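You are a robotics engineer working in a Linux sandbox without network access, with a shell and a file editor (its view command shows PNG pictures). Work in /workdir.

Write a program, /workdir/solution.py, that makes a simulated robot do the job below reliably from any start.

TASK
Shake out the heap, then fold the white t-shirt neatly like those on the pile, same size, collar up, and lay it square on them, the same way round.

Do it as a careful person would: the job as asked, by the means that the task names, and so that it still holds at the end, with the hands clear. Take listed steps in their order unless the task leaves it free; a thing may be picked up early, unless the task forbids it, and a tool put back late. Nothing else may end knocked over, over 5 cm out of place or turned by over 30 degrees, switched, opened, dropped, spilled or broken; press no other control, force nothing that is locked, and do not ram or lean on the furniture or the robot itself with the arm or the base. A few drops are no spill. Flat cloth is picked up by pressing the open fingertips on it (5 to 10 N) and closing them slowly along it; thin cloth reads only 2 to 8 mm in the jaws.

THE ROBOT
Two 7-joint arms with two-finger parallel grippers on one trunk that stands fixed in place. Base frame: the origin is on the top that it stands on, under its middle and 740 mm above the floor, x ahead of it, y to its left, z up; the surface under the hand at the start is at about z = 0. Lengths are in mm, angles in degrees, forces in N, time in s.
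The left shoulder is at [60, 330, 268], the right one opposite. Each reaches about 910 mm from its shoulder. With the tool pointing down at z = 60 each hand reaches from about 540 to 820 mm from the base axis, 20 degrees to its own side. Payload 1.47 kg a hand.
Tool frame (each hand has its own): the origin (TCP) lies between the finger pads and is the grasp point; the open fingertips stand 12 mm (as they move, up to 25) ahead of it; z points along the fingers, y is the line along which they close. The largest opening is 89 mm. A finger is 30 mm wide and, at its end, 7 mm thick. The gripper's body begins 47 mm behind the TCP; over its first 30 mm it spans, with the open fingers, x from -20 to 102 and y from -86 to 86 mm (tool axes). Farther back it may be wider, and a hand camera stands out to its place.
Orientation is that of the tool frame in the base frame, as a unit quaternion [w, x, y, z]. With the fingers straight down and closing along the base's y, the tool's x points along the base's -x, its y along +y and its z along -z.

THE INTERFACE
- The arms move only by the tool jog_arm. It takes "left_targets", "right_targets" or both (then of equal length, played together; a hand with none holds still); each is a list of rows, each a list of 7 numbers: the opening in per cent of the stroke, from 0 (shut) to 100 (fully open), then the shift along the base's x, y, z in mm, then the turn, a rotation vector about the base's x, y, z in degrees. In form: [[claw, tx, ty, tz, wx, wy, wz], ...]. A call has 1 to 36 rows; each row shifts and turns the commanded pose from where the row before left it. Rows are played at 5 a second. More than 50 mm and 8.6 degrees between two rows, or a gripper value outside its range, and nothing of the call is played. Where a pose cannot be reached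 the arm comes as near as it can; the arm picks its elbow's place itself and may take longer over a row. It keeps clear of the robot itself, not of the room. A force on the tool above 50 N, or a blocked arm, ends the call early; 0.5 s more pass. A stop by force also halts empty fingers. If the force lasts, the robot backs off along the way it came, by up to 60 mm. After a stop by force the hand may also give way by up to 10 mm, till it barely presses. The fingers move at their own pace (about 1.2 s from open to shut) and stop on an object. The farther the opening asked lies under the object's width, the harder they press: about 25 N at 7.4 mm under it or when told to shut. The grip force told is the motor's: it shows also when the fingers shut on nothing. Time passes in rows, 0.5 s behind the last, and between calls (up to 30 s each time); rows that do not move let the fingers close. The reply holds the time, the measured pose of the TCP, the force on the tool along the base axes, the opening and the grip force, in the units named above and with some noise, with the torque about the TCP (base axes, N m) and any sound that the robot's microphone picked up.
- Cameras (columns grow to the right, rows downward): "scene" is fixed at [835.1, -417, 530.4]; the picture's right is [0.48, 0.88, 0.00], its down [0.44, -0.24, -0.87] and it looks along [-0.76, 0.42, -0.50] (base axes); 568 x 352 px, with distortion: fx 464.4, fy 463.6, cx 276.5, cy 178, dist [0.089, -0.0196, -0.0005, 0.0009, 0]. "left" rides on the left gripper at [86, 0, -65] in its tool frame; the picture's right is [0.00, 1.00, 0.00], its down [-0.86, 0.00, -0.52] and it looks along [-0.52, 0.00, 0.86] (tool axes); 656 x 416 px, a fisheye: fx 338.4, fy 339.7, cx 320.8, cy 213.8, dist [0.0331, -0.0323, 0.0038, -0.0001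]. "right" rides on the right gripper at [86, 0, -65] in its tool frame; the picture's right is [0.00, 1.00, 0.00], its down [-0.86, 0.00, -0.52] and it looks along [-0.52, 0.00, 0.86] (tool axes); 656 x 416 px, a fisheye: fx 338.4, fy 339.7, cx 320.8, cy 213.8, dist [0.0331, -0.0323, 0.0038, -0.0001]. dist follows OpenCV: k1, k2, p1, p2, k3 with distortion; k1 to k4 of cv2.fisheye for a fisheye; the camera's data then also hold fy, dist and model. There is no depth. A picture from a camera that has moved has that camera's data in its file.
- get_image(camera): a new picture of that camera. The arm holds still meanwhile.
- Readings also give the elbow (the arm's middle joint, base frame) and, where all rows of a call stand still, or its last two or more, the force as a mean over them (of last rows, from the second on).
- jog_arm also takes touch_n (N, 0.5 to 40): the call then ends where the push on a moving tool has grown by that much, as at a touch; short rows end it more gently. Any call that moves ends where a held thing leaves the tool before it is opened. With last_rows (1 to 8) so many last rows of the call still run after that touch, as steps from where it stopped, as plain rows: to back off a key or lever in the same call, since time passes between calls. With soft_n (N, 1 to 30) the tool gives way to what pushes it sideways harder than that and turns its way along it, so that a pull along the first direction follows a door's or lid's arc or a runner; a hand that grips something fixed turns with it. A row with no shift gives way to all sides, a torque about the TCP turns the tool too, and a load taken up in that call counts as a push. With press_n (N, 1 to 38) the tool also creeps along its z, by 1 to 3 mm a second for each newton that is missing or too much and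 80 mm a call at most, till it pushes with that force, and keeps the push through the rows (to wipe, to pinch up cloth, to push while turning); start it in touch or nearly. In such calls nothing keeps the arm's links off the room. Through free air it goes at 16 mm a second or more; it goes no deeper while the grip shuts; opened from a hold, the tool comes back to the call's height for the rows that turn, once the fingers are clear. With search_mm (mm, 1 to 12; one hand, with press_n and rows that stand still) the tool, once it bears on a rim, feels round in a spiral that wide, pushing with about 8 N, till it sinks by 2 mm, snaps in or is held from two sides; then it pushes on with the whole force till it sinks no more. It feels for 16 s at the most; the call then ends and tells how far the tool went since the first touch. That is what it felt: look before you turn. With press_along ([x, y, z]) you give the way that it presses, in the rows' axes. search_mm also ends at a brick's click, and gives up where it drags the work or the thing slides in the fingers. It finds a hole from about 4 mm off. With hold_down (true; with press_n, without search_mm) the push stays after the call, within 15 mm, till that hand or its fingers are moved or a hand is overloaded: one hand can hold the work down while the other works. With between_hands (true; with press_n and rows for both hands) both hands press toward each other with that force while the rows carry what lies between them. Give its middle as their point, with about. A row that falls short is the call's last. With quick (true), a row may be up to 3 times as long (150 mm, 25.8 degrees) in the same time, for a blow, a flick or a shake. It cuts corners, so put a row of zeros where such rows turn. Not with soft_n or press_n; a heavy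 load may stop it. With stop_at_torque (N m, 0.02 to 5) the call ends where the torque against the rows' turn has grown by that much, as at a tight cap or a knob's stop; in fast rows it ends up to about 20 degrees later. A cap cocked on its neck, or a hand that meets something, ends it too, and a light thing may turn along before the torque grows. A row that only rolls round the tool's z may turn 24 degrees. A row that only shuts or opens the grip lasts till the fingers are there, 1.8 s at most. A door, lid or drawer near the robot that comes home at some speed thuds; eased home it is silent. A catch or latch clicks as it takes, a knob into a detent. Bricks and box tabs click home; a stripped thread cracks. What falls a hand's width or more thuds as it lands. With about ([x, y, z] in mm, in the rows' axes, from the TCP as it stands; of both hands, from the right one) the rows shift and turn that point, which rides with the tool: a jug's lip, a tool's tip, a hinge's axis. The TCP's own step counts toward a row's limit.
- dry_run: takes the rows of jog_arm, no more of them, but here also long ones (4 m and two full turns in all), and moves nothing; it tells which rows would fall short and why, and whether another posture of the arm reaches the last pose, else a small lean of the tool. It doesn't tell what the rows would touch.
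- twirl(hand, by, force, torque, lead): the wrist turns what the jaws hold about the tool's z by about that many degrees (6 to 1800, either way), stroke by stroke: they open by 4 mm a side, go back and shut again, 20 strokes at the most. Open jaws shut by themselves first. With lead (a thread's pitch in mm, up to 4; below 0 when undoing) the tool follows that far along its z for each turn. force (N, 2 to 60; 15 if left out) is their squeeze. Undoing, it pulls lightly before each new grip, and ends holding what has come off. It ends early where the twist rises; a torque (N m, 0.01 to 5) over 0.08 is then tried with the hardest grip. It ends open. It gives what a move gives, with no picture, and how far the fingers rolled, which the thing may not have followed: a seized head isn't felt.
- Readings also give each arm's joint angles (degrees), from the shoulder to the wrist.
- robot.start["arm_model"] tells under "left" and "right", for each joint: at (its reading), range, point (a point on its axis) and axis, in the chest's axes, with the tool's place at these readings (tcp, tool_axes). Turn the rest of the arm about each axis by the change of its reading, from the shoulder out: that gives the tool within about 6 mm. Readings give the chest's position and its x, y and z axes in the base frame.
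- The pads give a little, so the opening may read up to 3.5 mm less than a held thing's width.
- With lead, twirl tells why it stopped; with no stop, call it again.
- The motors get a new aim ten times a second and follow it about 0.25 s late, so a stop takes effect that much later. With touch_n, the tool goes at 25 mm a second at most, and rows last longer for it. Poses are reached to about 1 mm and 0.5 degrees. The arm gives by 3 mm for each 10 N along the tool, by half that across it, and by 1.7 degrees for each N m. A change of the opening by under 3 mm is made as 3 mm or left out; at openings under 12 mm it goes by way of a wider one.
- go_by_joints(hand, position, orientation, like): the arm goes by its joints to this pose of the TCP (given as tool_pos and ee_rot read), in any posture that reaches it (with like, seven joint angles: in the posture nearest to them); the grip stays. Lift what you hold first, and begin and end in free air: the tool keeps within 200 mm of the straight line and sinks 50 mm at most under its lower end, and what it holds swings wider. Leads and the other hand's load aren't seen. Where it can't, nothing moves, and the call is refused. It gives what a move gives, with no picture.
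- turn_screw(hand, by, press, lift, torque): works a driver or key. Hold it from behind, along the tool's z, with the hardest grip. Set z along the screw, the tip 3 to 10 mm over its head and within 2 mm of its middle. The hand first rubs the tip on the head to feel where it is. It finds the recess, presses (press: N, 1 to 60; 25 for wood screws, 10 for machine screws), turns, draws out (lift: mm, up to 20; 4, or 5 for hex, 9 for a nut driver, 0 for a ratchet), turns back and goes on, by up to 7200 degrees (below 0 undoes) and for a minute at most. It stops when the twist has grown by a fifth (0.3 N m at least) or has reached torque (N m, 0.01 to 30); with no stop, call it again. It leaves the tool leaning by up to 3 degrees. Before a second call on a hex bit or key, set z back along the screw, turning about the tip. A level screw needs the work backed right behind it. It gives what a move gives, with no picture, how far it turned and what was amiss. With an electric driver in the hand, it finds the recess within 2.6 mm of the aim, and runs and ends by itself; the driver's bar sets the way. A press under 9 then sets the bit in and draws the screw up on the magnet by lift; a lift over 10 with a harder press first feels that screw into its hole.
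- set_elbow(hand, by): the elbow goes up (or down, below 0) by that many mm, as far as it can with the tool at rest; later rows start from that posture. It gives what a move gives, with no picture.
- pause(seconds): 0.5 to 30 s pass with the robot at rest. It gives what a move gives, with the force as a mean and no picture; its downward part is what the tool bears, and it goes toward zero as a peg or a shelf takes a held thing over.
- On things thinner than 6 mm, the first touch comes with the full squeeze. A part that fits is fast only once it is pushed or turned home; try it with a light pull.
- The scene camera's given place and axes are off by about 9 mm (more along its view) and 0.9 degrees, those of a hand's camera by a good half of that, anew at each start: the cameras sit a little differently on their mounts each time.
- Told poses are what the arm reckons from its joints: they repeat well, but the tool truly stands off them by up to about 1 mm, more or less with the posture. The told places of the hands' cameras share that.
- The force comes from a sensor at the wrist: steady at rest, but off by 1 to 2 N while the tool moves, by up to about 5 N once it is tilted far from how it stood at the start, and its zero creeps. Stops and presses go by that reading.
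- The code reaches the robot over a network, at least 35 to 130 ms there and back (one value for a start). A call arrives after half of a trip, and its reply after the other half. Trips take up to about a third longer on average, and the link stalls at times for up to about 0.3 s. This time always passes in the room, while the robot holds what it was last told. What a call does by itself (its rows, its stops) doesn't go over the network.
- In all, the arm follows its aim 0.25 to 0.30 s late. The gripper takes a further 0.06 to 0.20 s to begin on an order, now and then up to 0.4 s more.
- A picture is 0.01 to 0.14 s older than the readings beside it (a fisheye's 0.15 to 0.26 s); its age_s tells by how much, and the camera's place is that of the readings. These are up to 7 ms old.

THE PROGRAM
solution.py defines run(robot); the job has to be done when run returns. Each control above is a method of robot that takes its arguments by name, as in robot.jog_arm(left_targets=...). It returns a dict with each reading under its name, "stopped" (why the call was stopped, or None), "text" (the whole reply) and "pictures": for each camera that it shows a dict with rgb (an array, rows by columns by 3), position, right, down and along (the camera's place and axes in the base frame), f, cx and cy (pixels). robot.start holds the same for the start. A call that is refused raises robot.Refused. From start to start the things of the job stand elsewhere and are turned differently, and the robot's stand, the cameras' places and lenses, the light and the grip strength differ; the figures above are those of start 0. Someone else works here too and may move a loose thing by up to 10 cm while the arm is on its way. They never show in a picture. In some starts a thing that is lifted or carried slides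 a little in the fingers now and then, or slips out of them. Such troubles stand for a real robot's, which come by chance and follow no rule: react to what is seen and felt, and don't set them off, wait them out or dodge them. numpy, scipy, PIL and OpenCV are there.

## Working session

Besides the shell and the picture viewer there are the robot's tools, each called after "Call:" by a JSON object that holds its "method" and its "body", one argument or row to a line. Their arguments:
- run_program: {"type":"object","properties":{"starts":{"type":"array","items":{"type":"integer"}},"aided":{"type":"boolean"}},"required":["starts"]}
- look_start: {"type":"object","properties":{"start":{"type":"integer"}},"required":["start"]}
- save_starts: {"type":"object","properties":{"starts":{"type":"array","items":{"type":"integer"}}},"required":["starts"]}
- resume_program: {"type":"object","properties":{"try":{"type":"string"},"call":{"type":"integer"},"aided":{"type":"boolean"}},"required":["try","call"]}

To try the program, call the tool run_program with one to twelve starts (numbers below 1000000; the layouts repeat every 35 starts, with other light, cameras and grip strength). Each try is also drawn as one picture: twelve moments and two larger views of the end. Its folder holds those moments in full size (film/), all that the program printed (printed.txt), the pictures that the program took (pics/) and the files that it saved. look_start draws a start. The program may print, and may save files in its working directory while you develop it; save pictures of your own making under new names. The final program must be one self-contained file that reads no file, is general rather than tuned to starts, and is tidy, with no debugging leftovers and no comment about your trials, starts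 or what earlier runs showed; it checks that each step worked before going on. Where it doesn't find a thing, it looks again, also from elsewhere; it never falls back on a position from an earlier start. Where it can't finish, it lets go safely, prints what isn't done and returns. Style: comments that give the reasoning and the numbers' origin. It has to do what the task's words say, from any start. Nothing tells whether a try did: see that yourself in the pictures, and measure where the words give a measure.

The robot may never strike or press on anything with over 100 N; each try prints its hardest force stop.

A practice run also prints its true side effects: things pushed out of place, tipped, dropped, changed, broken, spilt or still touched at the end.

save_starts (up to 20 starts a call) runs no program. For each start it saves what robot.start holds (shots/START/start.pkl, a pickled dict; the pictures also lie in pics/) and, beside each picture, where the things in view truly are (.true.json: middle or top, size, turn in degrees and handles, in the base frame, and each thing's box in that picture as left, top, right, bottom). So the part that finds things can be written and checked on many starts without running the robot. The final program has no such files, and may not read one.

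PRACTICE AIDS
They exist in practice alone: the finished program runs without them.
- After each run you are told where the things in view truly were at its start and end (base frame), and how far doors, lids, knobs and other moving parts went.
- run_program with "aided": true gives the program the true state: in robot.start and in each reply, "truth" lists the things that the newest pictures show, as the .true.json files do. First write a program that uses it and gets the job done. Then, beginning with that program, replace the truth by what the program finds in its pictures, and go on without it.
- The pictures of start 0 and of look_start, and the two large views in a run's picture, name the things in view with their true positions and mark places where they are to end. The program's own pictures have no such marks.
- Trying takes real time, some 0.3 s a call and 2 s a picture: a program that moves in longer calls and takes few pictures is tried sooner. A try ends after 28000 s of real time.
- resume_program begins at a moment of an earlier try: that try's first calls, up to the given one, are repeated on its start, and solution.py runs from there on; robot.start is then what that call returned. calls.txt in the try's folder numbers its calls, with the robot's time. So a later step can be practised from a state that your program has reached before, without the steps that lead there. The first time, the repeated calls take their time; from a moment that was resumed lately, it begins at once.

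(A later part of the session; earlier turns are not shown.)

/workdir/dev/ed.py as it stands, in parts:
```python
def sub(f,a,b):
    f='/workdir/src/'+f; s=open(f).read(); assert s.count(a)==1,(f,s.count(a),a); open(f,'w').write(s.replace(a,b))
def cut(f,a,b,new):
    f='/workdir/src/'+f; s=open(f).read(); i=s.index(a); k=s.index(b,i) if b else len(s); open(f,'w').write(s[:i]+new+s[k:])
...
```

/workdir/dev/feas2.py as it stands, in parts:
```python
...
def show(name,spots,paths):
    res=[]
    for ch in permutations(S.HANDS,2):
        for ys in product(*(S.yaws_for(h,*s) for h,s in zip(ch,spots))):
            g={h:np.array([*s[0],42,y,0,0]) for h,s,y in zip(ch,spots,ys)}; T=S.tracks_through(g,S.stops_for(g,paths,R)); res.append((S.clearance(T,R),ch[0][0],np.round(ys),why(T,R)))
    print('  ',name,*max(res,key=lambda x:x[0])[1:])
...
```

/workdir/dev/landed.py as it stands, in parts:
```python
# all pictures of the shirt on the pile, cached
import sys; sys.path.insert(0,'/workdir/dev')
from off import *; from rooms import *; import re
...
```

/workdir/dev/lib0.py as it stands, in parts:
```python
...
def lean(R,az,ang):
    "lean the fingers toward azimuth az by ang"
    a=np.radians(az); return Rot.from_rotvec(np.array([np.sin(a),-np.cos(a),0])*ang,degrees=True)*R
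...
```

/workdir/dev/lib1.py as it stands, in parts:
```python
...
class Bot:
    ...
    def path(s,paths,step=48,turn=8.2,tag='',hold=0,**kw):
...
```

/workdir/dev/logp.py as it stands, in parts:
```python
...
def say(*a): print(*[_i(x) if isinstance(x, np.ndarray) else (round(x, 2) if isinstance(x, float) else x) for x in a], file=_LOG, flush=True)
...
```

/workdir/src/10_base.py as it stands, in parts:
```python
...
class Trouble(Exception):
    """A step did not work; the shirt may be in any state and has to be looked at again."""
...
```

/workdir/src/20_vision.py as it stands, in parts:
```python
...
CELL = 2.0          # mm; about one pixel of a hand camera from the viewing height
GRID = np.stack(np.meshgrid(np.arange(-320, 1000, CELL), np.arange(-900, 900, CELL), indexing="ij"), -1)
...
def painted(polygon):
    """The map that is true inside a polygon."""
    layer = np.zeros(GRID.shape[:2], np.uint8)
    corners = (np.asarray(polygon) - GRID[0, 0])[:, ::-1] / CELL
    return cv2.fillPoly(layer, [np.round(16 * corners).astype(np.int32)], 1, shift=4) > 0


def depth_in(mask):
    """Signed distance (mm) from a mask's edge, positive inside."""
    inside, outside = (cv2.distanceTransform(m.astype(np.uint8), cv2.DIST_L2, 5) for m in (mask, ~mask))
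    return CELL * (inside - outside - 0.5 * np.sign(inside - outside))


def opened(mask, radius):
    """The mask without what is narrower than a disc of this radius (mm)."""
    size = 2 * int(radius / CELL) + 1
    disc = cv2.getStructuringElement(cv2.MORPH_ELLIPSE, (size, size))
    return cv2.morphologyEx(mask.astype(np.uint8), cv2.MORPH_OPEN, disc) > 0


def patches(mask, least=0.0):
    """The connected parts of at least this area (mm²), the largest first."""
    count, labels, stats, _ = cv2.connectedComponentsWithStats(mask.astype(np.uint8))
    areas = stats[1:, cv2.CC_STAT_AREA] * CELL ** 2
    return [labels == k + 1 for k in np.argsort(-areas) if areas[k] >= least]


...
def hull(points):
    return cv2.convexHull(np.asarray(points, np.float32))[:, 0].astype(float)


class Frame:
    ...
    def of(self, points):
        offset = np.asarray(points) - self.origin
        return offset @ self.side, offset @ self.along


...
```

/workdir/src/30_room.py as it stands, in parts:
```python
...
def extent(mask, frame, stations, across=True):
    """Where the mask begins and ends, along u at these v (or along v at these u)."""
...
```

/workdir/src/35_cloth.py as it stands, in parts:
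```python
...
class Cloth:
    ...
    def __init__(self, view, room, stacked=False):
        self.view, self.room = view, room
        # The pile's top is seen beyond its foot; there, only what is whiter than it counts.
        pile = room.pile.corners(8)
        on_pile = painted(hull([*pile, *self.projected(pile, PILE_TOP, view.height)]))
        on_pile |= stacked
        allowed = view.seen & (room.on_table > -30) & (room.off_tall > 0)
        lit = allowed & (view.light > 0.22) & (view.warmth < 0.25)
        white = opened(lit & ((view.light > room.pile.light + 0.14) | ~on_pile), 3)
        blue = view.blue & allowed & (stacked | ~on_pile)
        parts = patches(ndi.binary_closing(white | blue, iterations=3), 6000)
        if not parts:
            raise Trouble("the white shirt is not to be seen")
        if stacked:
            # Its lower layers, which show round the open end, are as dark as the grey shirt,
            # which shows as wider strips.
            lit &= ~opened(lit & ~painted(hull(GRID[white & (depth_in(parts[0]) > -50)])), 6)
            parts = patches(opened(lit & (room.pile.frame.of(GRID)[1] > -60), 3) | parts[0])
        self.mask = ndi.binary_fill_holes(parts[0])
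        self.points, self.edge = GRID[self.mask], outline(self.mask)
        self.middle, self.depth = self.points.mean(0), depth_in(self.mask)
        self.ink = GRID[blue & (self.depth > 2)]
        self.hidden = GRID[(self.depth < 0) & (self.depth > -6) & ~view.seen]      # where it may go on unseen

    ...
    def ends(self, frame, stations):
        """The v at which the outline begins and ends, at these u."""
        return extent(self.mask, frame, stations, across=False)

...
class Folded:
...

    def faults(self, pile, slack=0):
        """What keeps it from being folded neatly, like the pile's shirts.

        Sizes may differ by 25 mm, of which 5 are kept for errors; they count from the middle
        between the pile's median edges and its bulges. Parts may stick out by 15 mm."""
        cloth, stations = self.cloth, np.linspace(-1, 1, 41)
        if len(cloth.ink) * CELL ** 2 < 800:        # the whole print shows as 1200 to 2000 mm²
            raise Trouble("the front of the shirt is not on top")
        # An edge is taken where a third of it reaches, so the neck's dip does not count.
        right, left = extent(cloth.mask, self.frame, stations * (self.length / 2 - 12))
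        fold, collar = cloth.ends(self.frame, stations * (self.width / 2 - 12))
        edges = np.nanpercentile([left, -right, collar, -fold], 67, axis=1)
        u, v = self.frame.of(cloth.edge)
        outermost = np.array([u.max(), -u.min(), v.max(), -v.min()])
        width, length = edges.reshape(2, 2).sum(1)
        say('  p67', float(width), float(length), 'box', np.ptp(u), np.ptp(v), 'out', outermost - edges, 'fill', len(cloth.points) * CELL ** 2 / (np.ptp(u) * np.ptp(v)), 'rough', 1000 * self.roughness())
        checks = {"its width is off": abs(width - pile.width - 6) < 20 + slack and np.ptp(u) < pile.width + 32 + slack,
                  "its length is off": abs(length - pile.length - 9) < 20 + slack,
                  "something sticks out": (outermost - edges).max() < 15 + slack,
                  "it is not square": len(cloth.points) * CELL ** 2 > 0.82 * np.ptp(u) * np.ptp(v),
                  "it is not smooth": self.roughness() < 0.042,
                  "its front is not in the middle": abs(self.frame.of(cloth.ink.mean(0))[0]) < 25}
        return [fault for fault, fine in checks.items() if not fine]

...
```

View /workdir/out/a.png

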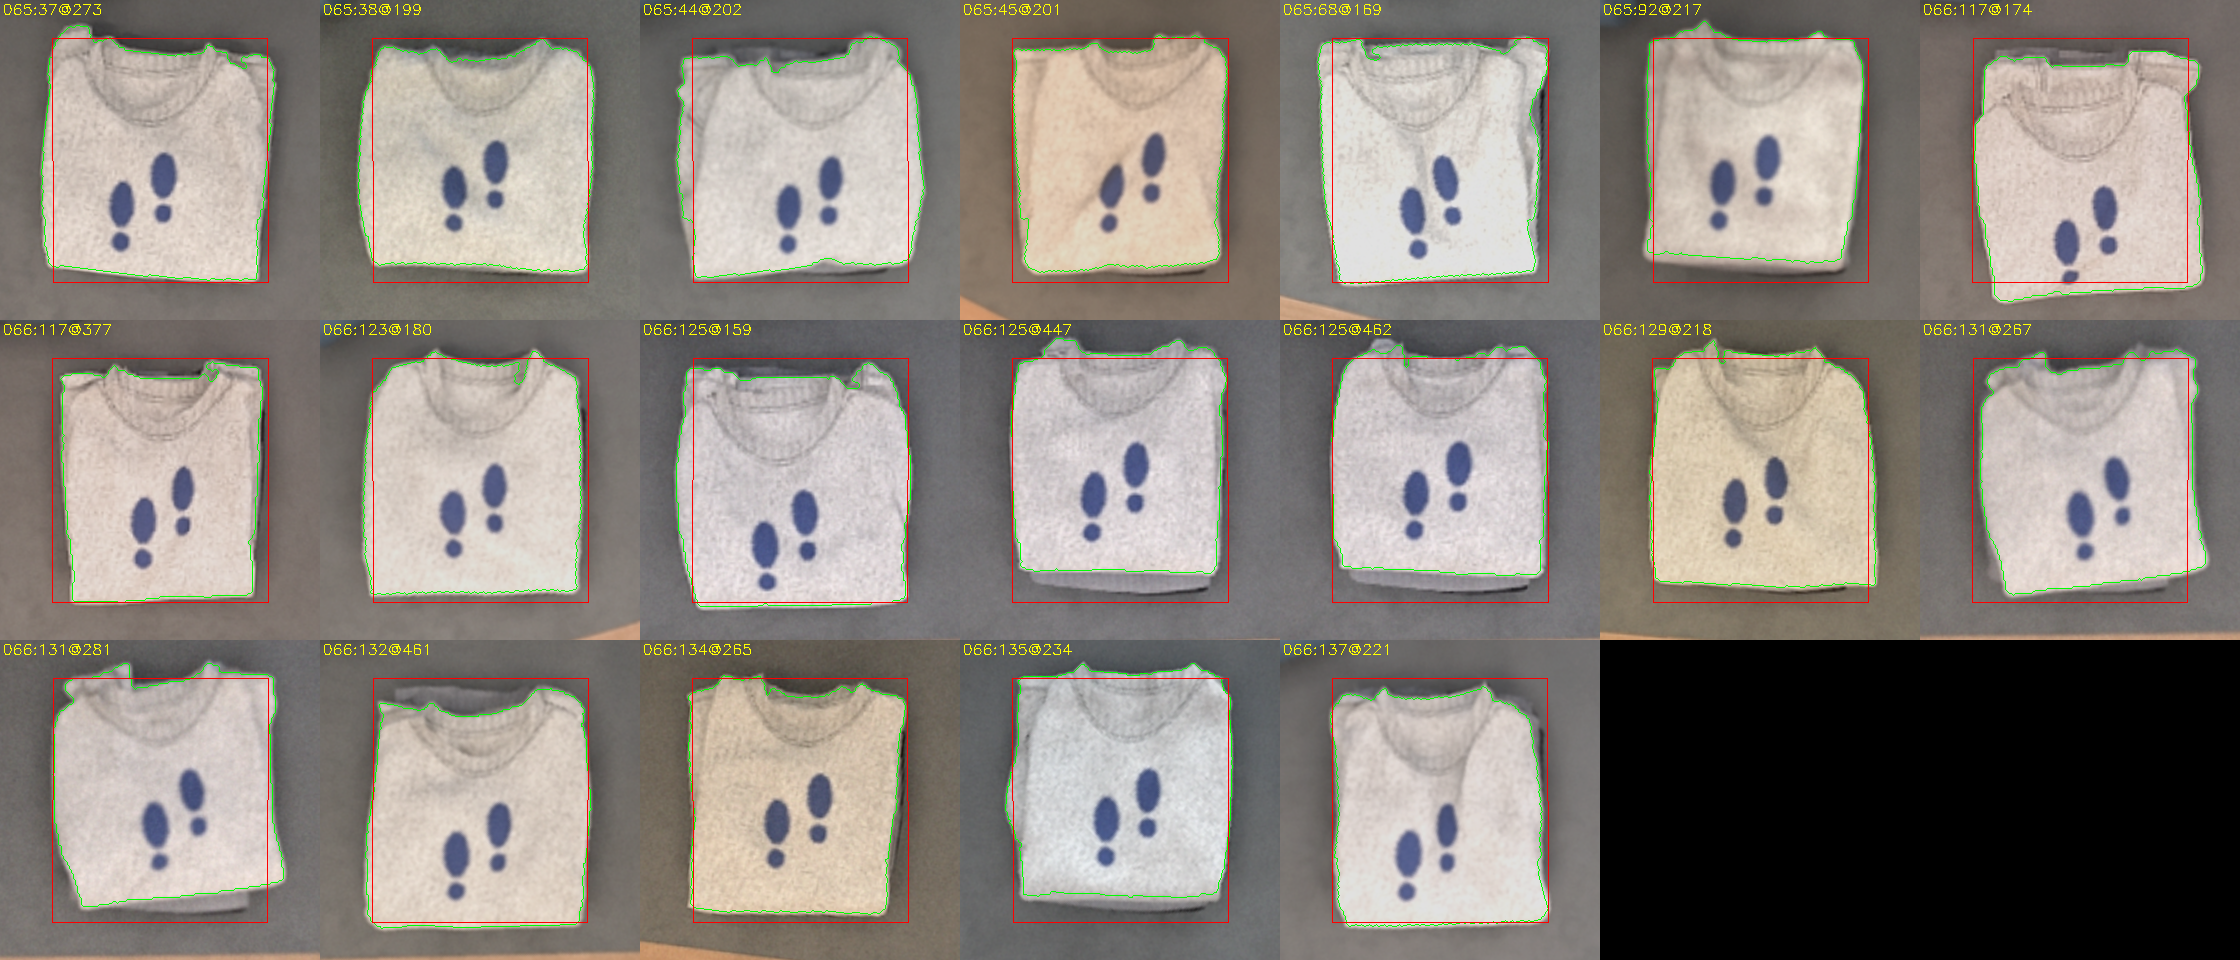

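```bash
cd /workdir; export OMP_NUM_THREADS=1 OPENBLAS_NUM_THREADS=1; cat >> dev/t36.py <<'E'
import itertools
Y=[];Z=[];G=[]
for g,(key,pre,c,post,onp,off) in enumerate(rows):
    if not onp: continue
    u,v=pre['F'].of(c['pin'][:,:2]); U,V=post['F'].of(c['end'][:,:2]); lean=np.hypot(*c['end'][:,4:].T)
    for h in (0,1):
        Y.append(V[h]-(v[h]-c['gape']/2)); G.append(g)
        Z.append(dict(ink=pre['ink'][1]+30,w=c['w0'][h]-8,wo=c['w0'][1-h]-8,wl=c['w1'][h]-7,wlo=c['w1'][1-h]-7,fp=float(c['pin'][:,2].mean()>55),dv=v[h]-v.mean(),gape=c['gape']-68,L=pre['L']-230,inku=pre['ink'][0]*np.sign(u[h]),side=np.sign(u[h]),lean=lean[h]-20,ends=pre['ends'].mean()-pre['L']/2))
Y=np.array(Y);G=np.array(G);R=[]
for n in range(0,5):
    for c in itertools.combinations(Z[0],n):
        A=np.array([[1]+[z[f] for f in c] for z in Z]); e=np.concatenate([Y[G==g]-A[G==g]@np.linalg.lstsq(A[G!=g],Y[G!=g],rcond=None)[0] for g in set(G)]).reshape(-1,2)
        R.append((round(float(np.sqrt(np.mean(e**2))),1),round(float(np.sqrt(np.mean(e.mean(1)**2))),1),round(float(np.sqrt(np.mean(np.diff(e)**2))),1),c,np.linalg.lstsq(A,Y,rcond=None)[0].round(2).tolist()))
print('FIT',len(Y),R[0])
for n in (1,2,3,4):
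    for r in sorted(r for r in R if len(r[3])==n)[:4]: print('FIT',r)
E
python3 dev/t36.py | grep FIT
```

```text
FIT 72 (13.2, 12.3, 9.6, (), [-5.55])
FIT (10.5, 9.3, 9.6, ('L',), [-2.41, 0.65])
FIT (10.9, 9.8, 9.6, ('gape',), [-5.03, 0.74])
FIT (11.0, 9.9, 9.8, ('w',), [-2.3, -5.87])
FIT (11.2, 9.9, 10.3, ('wl',), [-4.23, -5.53])
FIT (9.0, 7.6, 9.7, ('wl', 'gape'), [-3.96, -4.76, 0.65])
FIT (9.3, 8.0, 9.3, ('w', 'gape'), [-2.53, -4.7, 0.61])
FIT (9.3, 8.1, 9.1, ('w', 'L'), [-0.82, -4.13, 0.51])
FIT (9.5, 8.2, 9.4, ('ink', 'w'), [-2.4, -0.83, -5.03])
FIT (8.6, 7.3, 9.0, ('w', 'gape', 'L'), [-1.45, -3.87, 0.43, 0.35])
FIT (8.6, 7.3, 9.2, ('wl', 'gape', 'L'), [-2.88, -3.8, 0.5, 0.29])
FIT (8.7, 7.3, 9.6, ('ink', 'wl', 'gape'), [-3.92, -0.47, -4.49, 0.5])
FIT (8.8, 7.5, 9.1, ('wl', 'wlo', 'gape'), [-3.64, -4.29, -1.87, 0.63])
FIT (8.4, 7.0, 9.5, ('ink', 'wl', 'gape', 'lean'), [-3.61, -0.49, -4.36, 0.46, -0.23])
FIT (8.4, 7.1, 8.8, ('w', 'gape', 'L', 'lean'), [-1.16, -3.84, 0.4, 0.34, -0.23])
FIT (8.4, 7.1, 9.1, ('wl', 'gape', 'L', 'lean'), [-2.62, -3.7, 0.47, 0.29, -0.21])
FIT (8.4, 7.2, 8.7, ('wl', 'wlo', 'gape', 'lean'), [-3.22, -4.06, -2.25, 0.59, -0.27])
```

```bash
cd /workdir; cat > dev/t41.py <<'E'
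import re,glob,numpy as np
num=lambda s:np.array([float(x) for x in re.findall(r'-?\d+\.?\d*',s)])
for run in sorted(glob.glob('/workdir/runs/06[56]_*')):
    L=open(run+'/log.txt').read().split('\n')
    for i,l in enumerate(L):
        if l.startswith('strip'):
            out=[run[-12:],l[5:].replace('neck','n')]; 
            for x in L[i+1:i+16]:
                if x.startswith(('strip','TROUBLE','  folded')): out.append(x[:46] if x.startswith('  folded') else x[:7]); break
                m=re.search(r'L(\[\S+\]) w(\S+) F(\S+) e\d+ R(\[\S+\]) w(\S+) F(\S+)',x)
                if m and 'pinch<' in x and float(m[2])<20: out.append(f'| {m[2]} {m[5]} z{num(m[1])[2]:.0f},{num(m[4])[2]:.0f} lean{num(m[1])[4:].astype(int)}{num(m[4])[4:].astype(int)} F{num(m[3])[2]:.0f},{num(m[6])[2]:.0f}')
                if m and 'carry<' in x: out.append(f'> {m[2]} {m[5]}')
            print(*out)
E
python3 dev/t41.py | cut -c1-230
```

```text
/065_start37  [211,210,211,211,209,205,203,203,204] n -5.33 len 484.58 | 3.2 2.4 z28,30 lean[ 0 10][-14  10] F7,7 strip [
/065_start37  [210,209,209,211,209,209,205,205,203] n -5.98 len 479.59 | 5.1 3.2 z28,29 lean[ 0 10][-14   9] F7,6 > 4.8 3.2
/065_start38  [201,205,210,210,212,214,214,213,218] n 1.31 len 487.19 | 2.9 2.9 z28,29 lean[4 9][-10  14] F7,6 strip [
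/065_start38  [198,207,213,214,216,217,215,218,219] n 2.84 len 484.22 | 6.4 3.2 z28,29 lean[3 9][-10  14] F6,7 > 4.5 3.2 > 4.5 3.2
/065_start44  [215,219,220,218,219,217,211,209,218] n 0.14 len 485.13 | 4.8 3.2 z28,28 lean[ 5 -9][17  5] F7,7 > 4.8 3.2 > 4.8 3.2
/065_start45  [183,188,188,189,185,182,182,183,189] n 1.11 len 485.54 | 2.6 3.2 z29,31 lean[-16  -7][ 12 -13] F6,7
/065_start45  [186,184,187,189,187,187,183,186,186] n 3.99 len 486.68 | 3.2 3.5 z28,30 lean[ -2 -10][ 11 -12] F7,7 > 3.2 3.5
/065_start68  [200,198,197,196,196,195,192,193,191] n -9.53 len 485.48 | 4.5 3.6 z30,29 lean[17 -4][5 9] F8,7 > 3.9 3.3 > 3.9 3.3
/065_start76  [195,194,195,196,197,197,193,190,189] n -15.9 len 484.45 TROUBLE
/065_start92  [195,191,193,191,193,191,189,189,189] n -9.53 len 489.64 | 2.5 4.7 z29,28 lean[-14   9][ 0 10] F7,7 strip [
/065_start92  [199,202,199,199,198,193,189,188,187] n -11.53 len 485.66 | 4.0 4.3 z30,28 lean[-14   9][-1 10] F7,8 > 4.0 4.3   folded [359,224] 93.23 199.0 237.0 ends [124
/065_start98  [197,200,198,196,193,189,186,187,188] n 0.95 len 487.87 | 3.5 4.1 z28,30 lean[6 8][-11  14] F7,6 > 3.2 3.5 > 3.2 3.5
066_start117  [192,197,199,201,199,199,199,201,204] n -3.35 len 485.11 | 4.5 6.4 z30,27 lean[-12  12][ 2 10] F8,7 > 3.9 5.6   folded [384,214] 79.78 203.0 245.0 ends [124
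066_start117  [182,186,187,182,178,179,174,176,176] n 2.04 len 476.51 | 3.6 5.9 z30,27 lean[-13  12][ 2 10] F8,8 > 3.6 5.6
066_start123  [193,197,201,199,199,199,199,199,199] n 4.59 len 489.11 | 1.9 4.0 z29,29 lean[-17   4][ 0 10] F8,7 strip [
066_start123  [189,204,207,205,203,203,203,201,197] n 5.16 len 479.35 | 3.1 5.2 z29,29 lean[-14   9][ 0 10] F7,6 > 3.1 4.8   folded [341,165] 92.27 209.0 222.0 ends [130
066_start125  [200,199,200,202,202,200,198,198,204] n -15.02 len 487.02 | 3.2 2.8 z29,29 lean[-1 10][-15   8] F7,7 strip [
066_start125  [200,201,205,207,201,201,197,194,202] n -13.63 len 477.79 | 4.4 3.7 z29,30 lean[-1 10][-15   8] F8,7 > 4.4 3.7
066_start125  [192,198,198,204,203,201,196,196,196] n -23.18 len 488.08 TROUBLE
066_start125  [185,188,192,192,193,191,190,186,189] n 10.57 len 485.79 | 3.2 3.2 z30,30 lean[-12 -12][17 -1] F8,6 > 3.2 3.2 > 3.2 3.2
066_start129  [191,196,201,202,205,205,205,209,209] n -7.06 len 485.42 | 4.1 3.0 z29,29 lean[7 7][-10  14] F6,9 > 3.7 2.2 > 3.7 2.2
066_start131  [196,196,195,196,200,201,197,194,196] n 3.33 len 486.81 | 3.6 2.4 z30,29 lean[-15  -9][ 13 -11] F7,7
066_start131  [198,194,198,200,202,202,197,196,196] n 3.28 len 481.68 | 3.2 2.0 z30,29 lean[-15  -8][ 13 -11] F8,7
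066_start131  [200,198,200,200,202,202,198,196,196] n 2.74 len 481.76 | 3.2 3.6 z30,30 lean[-14  -9][ 13 -11] F8,8 > 3.2 3.2   folded [387,-120] -95.2 200.0 247.0 ends [12
066_start132  [187,188,191,188,188,184,185,183,187] n -4.01 len 488.83 | 3.7 6.5 z28,30 lean[6 8][-5 16] F8,7 > 3.7 4.8 > 3.7 4.8
066_start132  [189,192,200,201,200,204,205,208,211] n 3.45 len 477.41 | 3.7 3.7 z28,30 lean[-9 -4][-9 14] F7,7 > 3.1 3.1 > 3.1 3.1
066_start134  [201,200,199,195,192,192,189,191,189] n -3.19 len 482.75 | 3.5 3.2 z29,30 lean[ 0 10][-14   9] F7,6 > 3.2 3.2
066_start135  [186,193,196,198,193,190,188,185,191] n -2.76 len 486.09 | 3.2 4.4 z30,28 lean[17 -2][8 8] F8,7 > 2.8 4.0 > 2.8 4.0
066_start137  [192,198,203,202,201,198,197,197,190] n 11.94 len 487.49 | 3.5 2.4 z28,29 lean[-2 10][-16   7] F7,8 strip [
066_start137  [191,200,202,203,201,201,198,199,193] n 11.51 len 479.72 | 4.0 4.8 z27,29 lean[-2 10][-16   7] F6,8 > 4.0 4.4
```

```bash
cd /workdir; cat > dev/t42.py <<'E'
import re,glob
n=0
for run in sorted(glob.glob('/workdir/runs/06[456]_*')):
    prev=None
    for l in open(run+'/log.txt'):
        m=re.search(r'L(\[\S+\]) w\S+ F\S+ e(\d+) R(\[\S+\]) w\S+ F\S+ e(\d+)',l)
        if not m: continue
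        if 'go_by_joints<travel' in l and prev:
            n+=1
            for k in (1,3):
                if max(abs(a-b) for a,b in zip(eval(m[k]),eval(prev[k])))>5 and int(m[k+1])>25: print(run[-12:],l[:150].strip())
        prev=m
print(n)
E
python3 dev/t42.py | cut -c1-170 | tail -20; grep -h REFUSED runs/066_*/log.txt | cut -c1-260 | sort | uniq -c | sort -rn | head; grep -B3 -A12 "^flap" runs/066_start132/log.txt | head -40 | cut -c1-180
```

```text
066_start113 70 [902] t=141 go_by_joints<travel L[380,330,520,180,5,0] w30.8 F[0,0,0] e1 R[240,102,630,180,46,50] w88.8 F[0,0,0] e139
066_start132 73 [1021] t=192 go_by_joints<travel L[283,-219,629,180,36,-28] w88.7 F[0,1,-1] e35 R[369,-247,520,195,5,1] w30.3 F[0,0,0] e1
2465
      6 REFUSED go_by_joints ['go_by_joints', 'travel'] it found no way there; nothing moved
   flat? 6.11 8.12 15.19 [-6,-2]
  ease -34.65 best -24.73
158 t=378 pic left
flap 1 [208,385,168,19] 96.5
  pinch -32.49 ('r', [325, 285, 42, 257, 3, 14]) ('l', [130, -27, 42, 52, 0, 0])
159 [2030] t=384 go_by_joints<travel L[323,147,520,145,4,-3] w88.7 F[0,0,0] e1 R[323,-145,520,215,4,3] w31.3 F[1,0,-1] e1 
160 [2034] t=386 go_by_joints<travel L[130,-28,130,52,0,0] w88.7 F[0,0,0] e2 R[323,-146,520,215,4,3] w31.3 F[1,0,-1] e1 
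REFUSED go_by_joints ['go_by_joints', 'travel'] it found no way there; nothing moved
161 [2037] t=389 go_by_joints<travel L[130,-28,130,52,0,0] w88.7 F[0,0,0] e2 R[363,141,200,257,0,0] w31.3 F[0,0,-1] e1 
REFUSED go_by_joints ['go_by_joints', 'travel'] it found no way there; nothing moved
162 [2039] t=390 back_off<travel L[199,-67,130,52,0,0] w88.7 F[0,0,0] e0 R[363,141,200,257,0,0] w31.3 F[1,0,0] e1 
163 [2041] t=392 back_off<travel L[199,-67,130,52,0,0] w88.7 F[0,0,0] e1 R[432,103,260,257,0,0] w31.3 F[0,0,-1] e2 
164 [2043] t=394 go_by_joints<travel L[129,-27,130,52,0,0] w88.7 F[0,0,0] e4 R[431,103,260,257,0,0] w31.3 F[1,0,-1] e2 
REFUSED go_by_joints ['go_by_joints', 'travel'] it found no way there; nothing moved
165 [2046] t=396 go_by_joints<travel L[130,-28,130,52,0,0] w88.7 F[0,0,0] e4 R[397,163,216,257,1,4] w31.3 F[0,0,-1] e2 
REFUSED go_by_joints ['go_by_joints', 'travel'] it found no way there; nothing moved
--
   flat? 5.98 7.93 15.06 [-6,-2]
  ease -34.65 best -24.73
179 t=419 pic left
flap 1 [210,385,167,19] 96.5
  pinch -35.76 ('l', [325, 286, 42, 232, 17, 22]) ('r', [131, -27, 42, 232, 0, 0])
180 [2092] t=426 go_by_joints<travel L[324,286,130,232,17,22] w88.7 F[0,0,1] e18 R[322,-146,520,215,4,3] w43.9 F[1,0,-1] e1 
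181 [2095] t=429 go_by_joints<travel L[325,285,130,232,17,22] w88.7 F[0,0,1] e18 R[131,-27,129,232,0,0] w43.9 F[1,0,-1] e2 
182 [2096] t=430 pinch<handle L[325,285,130,232,17,22] w43.5 F[0,0,1] e18 R[131,-27,129,232,0,0] w43.9 F[1,0,0] e2 
183 [2100] t=431 pinch<handle L[325,286,42,231,17,22] w43.5 F[0,0,1] e13 R[131,-27,42,232,0,0] w43.9 F[1,0,-1] e0 
184 [2115] t=433 pinch<handle L[326,285,34,231,18,22] w43.5 F[0,0,5] e9 R[132,-27,25,231,0,0] w45.2 F[1,-3,10] e1 
185 [2134] t=435 pinch<handle L[328,285,34,231,18,22] w3.7 F[1,0,8] e10 R[132,-26,27,231,0,0] w2.7 F[2,-2,7] e1 
186 [2159] t=438 carry<handle L[456,181,84,231,7,31] w3.1 F[0,-1,1] e12 R[199,-84,57,232,-11,9] w2.7 F[1,0,-1] e38 
187 [2172] t=439 carry<handle L[490,154,38,231,2,35] w3.7 F[-1,0,3] e21 R[215,-97,34,232,-16,12] w2.7 F[1,0,0] e30 
188 [2187] t=441 let_go<handle L[490,154,38,231,2,35] w31.6 F[0,-1,3] e20 R[215,-97,34,232,-16,13] w30.9 F[0,0,1] e31 
189 [2194] t=442 let_go<handle L[505,142,132,231,2,34] w31.6 F[0,-1,1] e16 R[231,-110,129,232,-15,13] w30.9 F[1,0,0] e81 
190 [2197] t=445 go_by_joints<travel L[301,-1,628,180,29,-5] w31.6 F[0,0,1] e1 R[231,-110,128,232,-16,12] w30.9 F[0,0,-1] e81 
--
192 [2200] t=450 hold_eye<view L[300,0,630,180,29,-5] w88.7 F[0,0,0] e2 R[322,-146,520,215,4,3] w30.9 F[0,0,-1] e1 
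193 t=450 pic left
one flap: stray 5.0 neck 0.97 other side [166,168]
flap -1 [184,379,159,25] 96.26
  pinch 10.94 ('l', [624, 36, 42, 231, 0, 0]) ('r', [381, -224, 42, 231, 0, 0])
194 [2204] t=454 go_by_joints<travel L[300,0,630,180,29,-5] w88.7 F[0,0,0] e2 R[381,-224,129,231,6,2] w30.9 F[0,0,-1] e1 
```

```bash
cd /workdir; export OMP_NUM_THREADS=1 OPENBLAS_NUM_THREADS=1; python3 - <<'E'
import sys; sys.path.insert(0,'/workdir/dev')
from ed import *
sub(C,'''            # Its lower layers, which show round the open end, are as dark as the grey shirt,
            # which shows as wider strips.
            lit &= ~opened(lit & ~painted(hull(GRID[white & (depth_in(parts[0]) > -50)])), 6)
            parts = patches(opened(lit & (room.pile.frame.of(GRID)[1] > -60), 3) | parts[0])
''','''            # Its shaded rim is as dark as the grey shirt, which shows as wider strips. That rim is
            # 4 mm wide at the fold, and wider toward the open end, where lower layers show.
            beyond = -depth_in(parts[0])
            lit &= ~opened(lit & ~painted(hull(GRID[white & (beyond < 50)])), 6)
            lit &= (beyond < 4) | (room.pile.frame.of(GRID)[1] > -60)
            parts = patches(opened(lit | parts[0], 3))
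''')
cut(C,'''    def faults(self, pile, slack=0):''','''        say('  p67',''','''    def edges(self, frame):
        """How far it reaches in a frame, to the left, the right, the collar and the fold: with a third
        of each edge, so that the neck's dip does not count, and with its outermost points."""
        stations = np.linspace(-1, 1, 41)
        right, left = extent(self.cloth.mask, frame, stations * (self.length / 2 - 12))
        fold, collar = self.cloth.ends(frame, stations * (self.width / 2 - 12))
        u, v = frame.of(self.cloth.edge)
        return (np.nanpercentile([left, -right, collar, -fold], 67, axis=1),
                np.array([u.max(), -u.min(), v.max(), -v.min()]))

    def faults(self, pile, slack=0):
        """What keeps it from being folded neatly, like the pile's shirts.

        Sizes may differ by 25 mm, of which 5 are kept for errors; they count from the middle
        between the pile's median edges and its bulges. Parts may stick out by 15 mm."""
        cloth = self.cloth
        if len(cloth.ink) * CELL ** 2 < 800:        # the whole print shows as 1200 to 2000 mm²
            raise Trouble("the front of the shirt is not on top")
        edges, outermost = self.edges(self.frame)
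        (width, length), box = edges.reshape(2, 2).sum(1), outermost.reshape(2, 2).sum(1)
''')
E
grep -n "def edges" -A48 src/35_cloth.py; cat dev/ed.py
```

```text
156:    def edges(half):
157-        return np.concatenate([across * half, 0 * up + half, 0 * up - half]), np.concatenate([0 * across, up, up])
158-
159-    def misfit(values):
160-        return sample(cloth.depth, Frame(values[:2], values[2]).at(*edges(values[3])))
161-
162-    guesses = []
163-    shifts = np.stack(np.meshgrid(np.arange(-96, 97, 12.0), np.arange(-6, 80, 12.0)), -1).reshape(-1, 2)
164-    for angle in (a for a in range(0, 360, 5) if not laid or abs(wrap(a - laid.angle, 180)) < 36):
165-        frame = Frame(cloth.middle, angle)
166-        origins = frame.at(shifts[:, 0], frame.of(cloth.edge)[1].min() + shifts[:, 1])
167-        off = sample(cloth.depth, origins[:, None] + Frame([0, 0], angle).at(*edges(HALF_BODY - 5)))
168-        cost = np.minimum(np.abs(off), 30).mean(1)
169-        guesses.append((cost.min(), angle, origins[cost.argmin()]))
170-    found = []
171-    for _, angle, origin in sorted(guesses, key=lambda guess: guess[0]):
172-        if len(found) < 4 and all(abs(wrap(angle - other.angle)) > 40 for other, _ in found):
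173-            # Soft pleats make the body narrower, by up to 30 mm; it is never much wider.
174-            fit = least_squares(misfit, [*origin, angle, HALF_BODY - 5], loss="cauchy", f_scale=6,
175-                                bounds=([-np.inf] * 3 + [HALF_BODY - 15], [np.inf] * 3 + [HALF_BODY + 4])).x
176-            found.append((Frame(fit[:2], fit[2]), np.mean(np.exp(-(misfit(fit) / 14) ** 2))))
177-    return max(found, key=lambda hem: hem[1])
178-
179-
180-class Folded:
181-    """The measures of the folded shirt, whose collar is expected to point about along `angle`.
182-
183-    Its frame lies at its middle, with v toward the collar."""
184-
185-    def __init__(self, cloth, angle):
186-        angle += wrap(cv2.minAreaRect(cloth.edge.astype(np.float32))[2] - angle, 90)
187-        self.cloth = cloth
188-        self.frame, self.width, self.length = squared(cloth.mask, Frame(cloth.middle, angle))
189-        self.ends = cloth.ends(self.frame, np.array([1, -1]) * (self.width / 2 - 30))[1]
190-        if np.isnan(self.ends).any():
191-            raise Trouble("the shirt has lost its shape")
192-        u, v = self.frame.of(cloth.edge)
193-        self.reach = self.length / 2 + v.max()
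194-        say('  folded', self.frame.origin, self.frame.angle, self.width, self.length, 'ends', self.ends, 'ink', len(cloth.ink), np.array(self.frame.of(cloth.ink.mean(0))) if len(cloth.ink) else '', 'widths', np.diff(extent(cloth.mask, self.frame, np.arange(-100, 101, 25)), axis=0))
195-
196-    def find_holds(self, deeper):
197-        """Where the fingers go at the open end's corners: from beyond the outline to well within
198-        both shoulders and hem. The shoulders end 128 mm from the print's middle. The hem may lie
199-        hidden; by way of the fold, it ends 312 mm from there."""
200-        ink, outer = self.frame.of(self.cloth.ink.mean(0))[1], self.ends + 9
201-        middle = np.minimum(np.minimum(outer - 29, (outer + ink + 128 - 30) / 2), 312 - ink - self.length - 14) - deeper
202-        self.gape = np.clip(2 * (outer - middle).max(), 58, 82)
203-        self.holds = middle - self.gape / 2
204-
--
214:    def edges(self, frame):
215-        """How far it reaches in a frame, to the left, the right, the collar and the fold: with a third
216-        of each edge, so that the neck's dip does not count, and with its outermost points."""
217-        stations = np.linspace(-1, 1, 41)
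218-        right, left = extent(self.cloth.mask, frame, stations * (self.length / 2 - 12))
219-        fold, collar = self.cloth.ends(frame, stations * (self.width / 2 - 12))
220-        u, v = frame.of(self.cloth.edge)
221-        return (np.nanpercentile([left, -right, collar, -fold], 67, axis=1),
222-                np.array([u.max(), -u.min(), v.max(), -v.min()]))
223-
224-    def faults(self, pile, slack=0):
225-        """What keeps it from being folded neatly, like the pile's shirts.
226-
227-        Sizes may differ by 25 mm, of which 5 are kept for errors; they count from the middle
228-        between the pile's median edges and its bulges. Parts may stick out by 15 mm."""
229-        cloth = self.cloth
230-        if len(cloth.ink) * CELL ** 2 < 800:        # the whole print shows as 1200 to 2000 mm²
231-            raise Trouble("the front of the shirt is not on top")
232-        edges, outermost = self.edges(self.frame)
233-        (width, length), box = edges.reshape(2, 2).sum(1), outermost.reshape(2, 2).sum(1)
234-        say('  p67', float(width), float(length), 'box', np.ptp(u), np.ptp(v), 'out', outermost - edges, 'fill', len(cloth.points) * CELL ** 2 / (np.ptp(u) * np.ptp(v)), 'rough', 1000 * self.roughness())
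235-        checks = {"its width is off": abs(width - pile.width - 6) < 20 + slack and np.ptp(u) < pile.width + 32 + slack,
236-                  "its length is off": abs(length - pile.length - 9) < 20 + slack,
237-                  "something sticks out": (outermost - edges).max() < 15 + slack,
238-                  "it is not square": len(cloth.points) * CELL ** 2 > 0.82 * np.ptp(u) * np.ptp(v),
239-                  "it is not smooth": self.roughness() < 0.042,
240-                  "its front is not in the middle": abs(self.frame.of(cloth.ink.mean(0))[0]) < 25}
241-        return [fault for fault, fine in checks.items() if not fine]
242-
243-    def off_edges(self, pile):
244-        """How far it is from the pile's four edges, at the worst. The pile's shirts bulge some
245-        5 mm beyond their median edges, and the collar's tips 11."""
246-        u, v = pile.frame.of(self.cloth.edge)
247-        off = np.array([u.max(), -u.min(), v.max(), -v.min()]) - np.repeat([pile.width, pile.length], 2) / 2 - [5, 5, 11, 5]
248-        say('  off', off, 'turn', wrap(self.frame.angle - pile.frame.angle), np.array(pile.frame.of(self.frame.origin)))
249-        return np.abs(off).max()
def sub(f,a,b):
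    f='/workdir/src/'+f; s=open(f).read(); assert s.count(a)==1,(f,s.count(a),a); open(f,'w').write(s.replace(a,b))
def cut(f,a,b,new):
    f='/workdir/src/'+f; s=open(f).read(); i=s.index(a); k=s.index(b,i) if b else len(s); open(f,'w').write(s[:i]+new+s[k:])
B,V,R,C,M,P,A,J,U='10_base.py 20_vision.py 30_room.py 35_cloth.py 40_model.py 45_plans.py 50_arms.py 70_job.py 80_run.py'.split()
```

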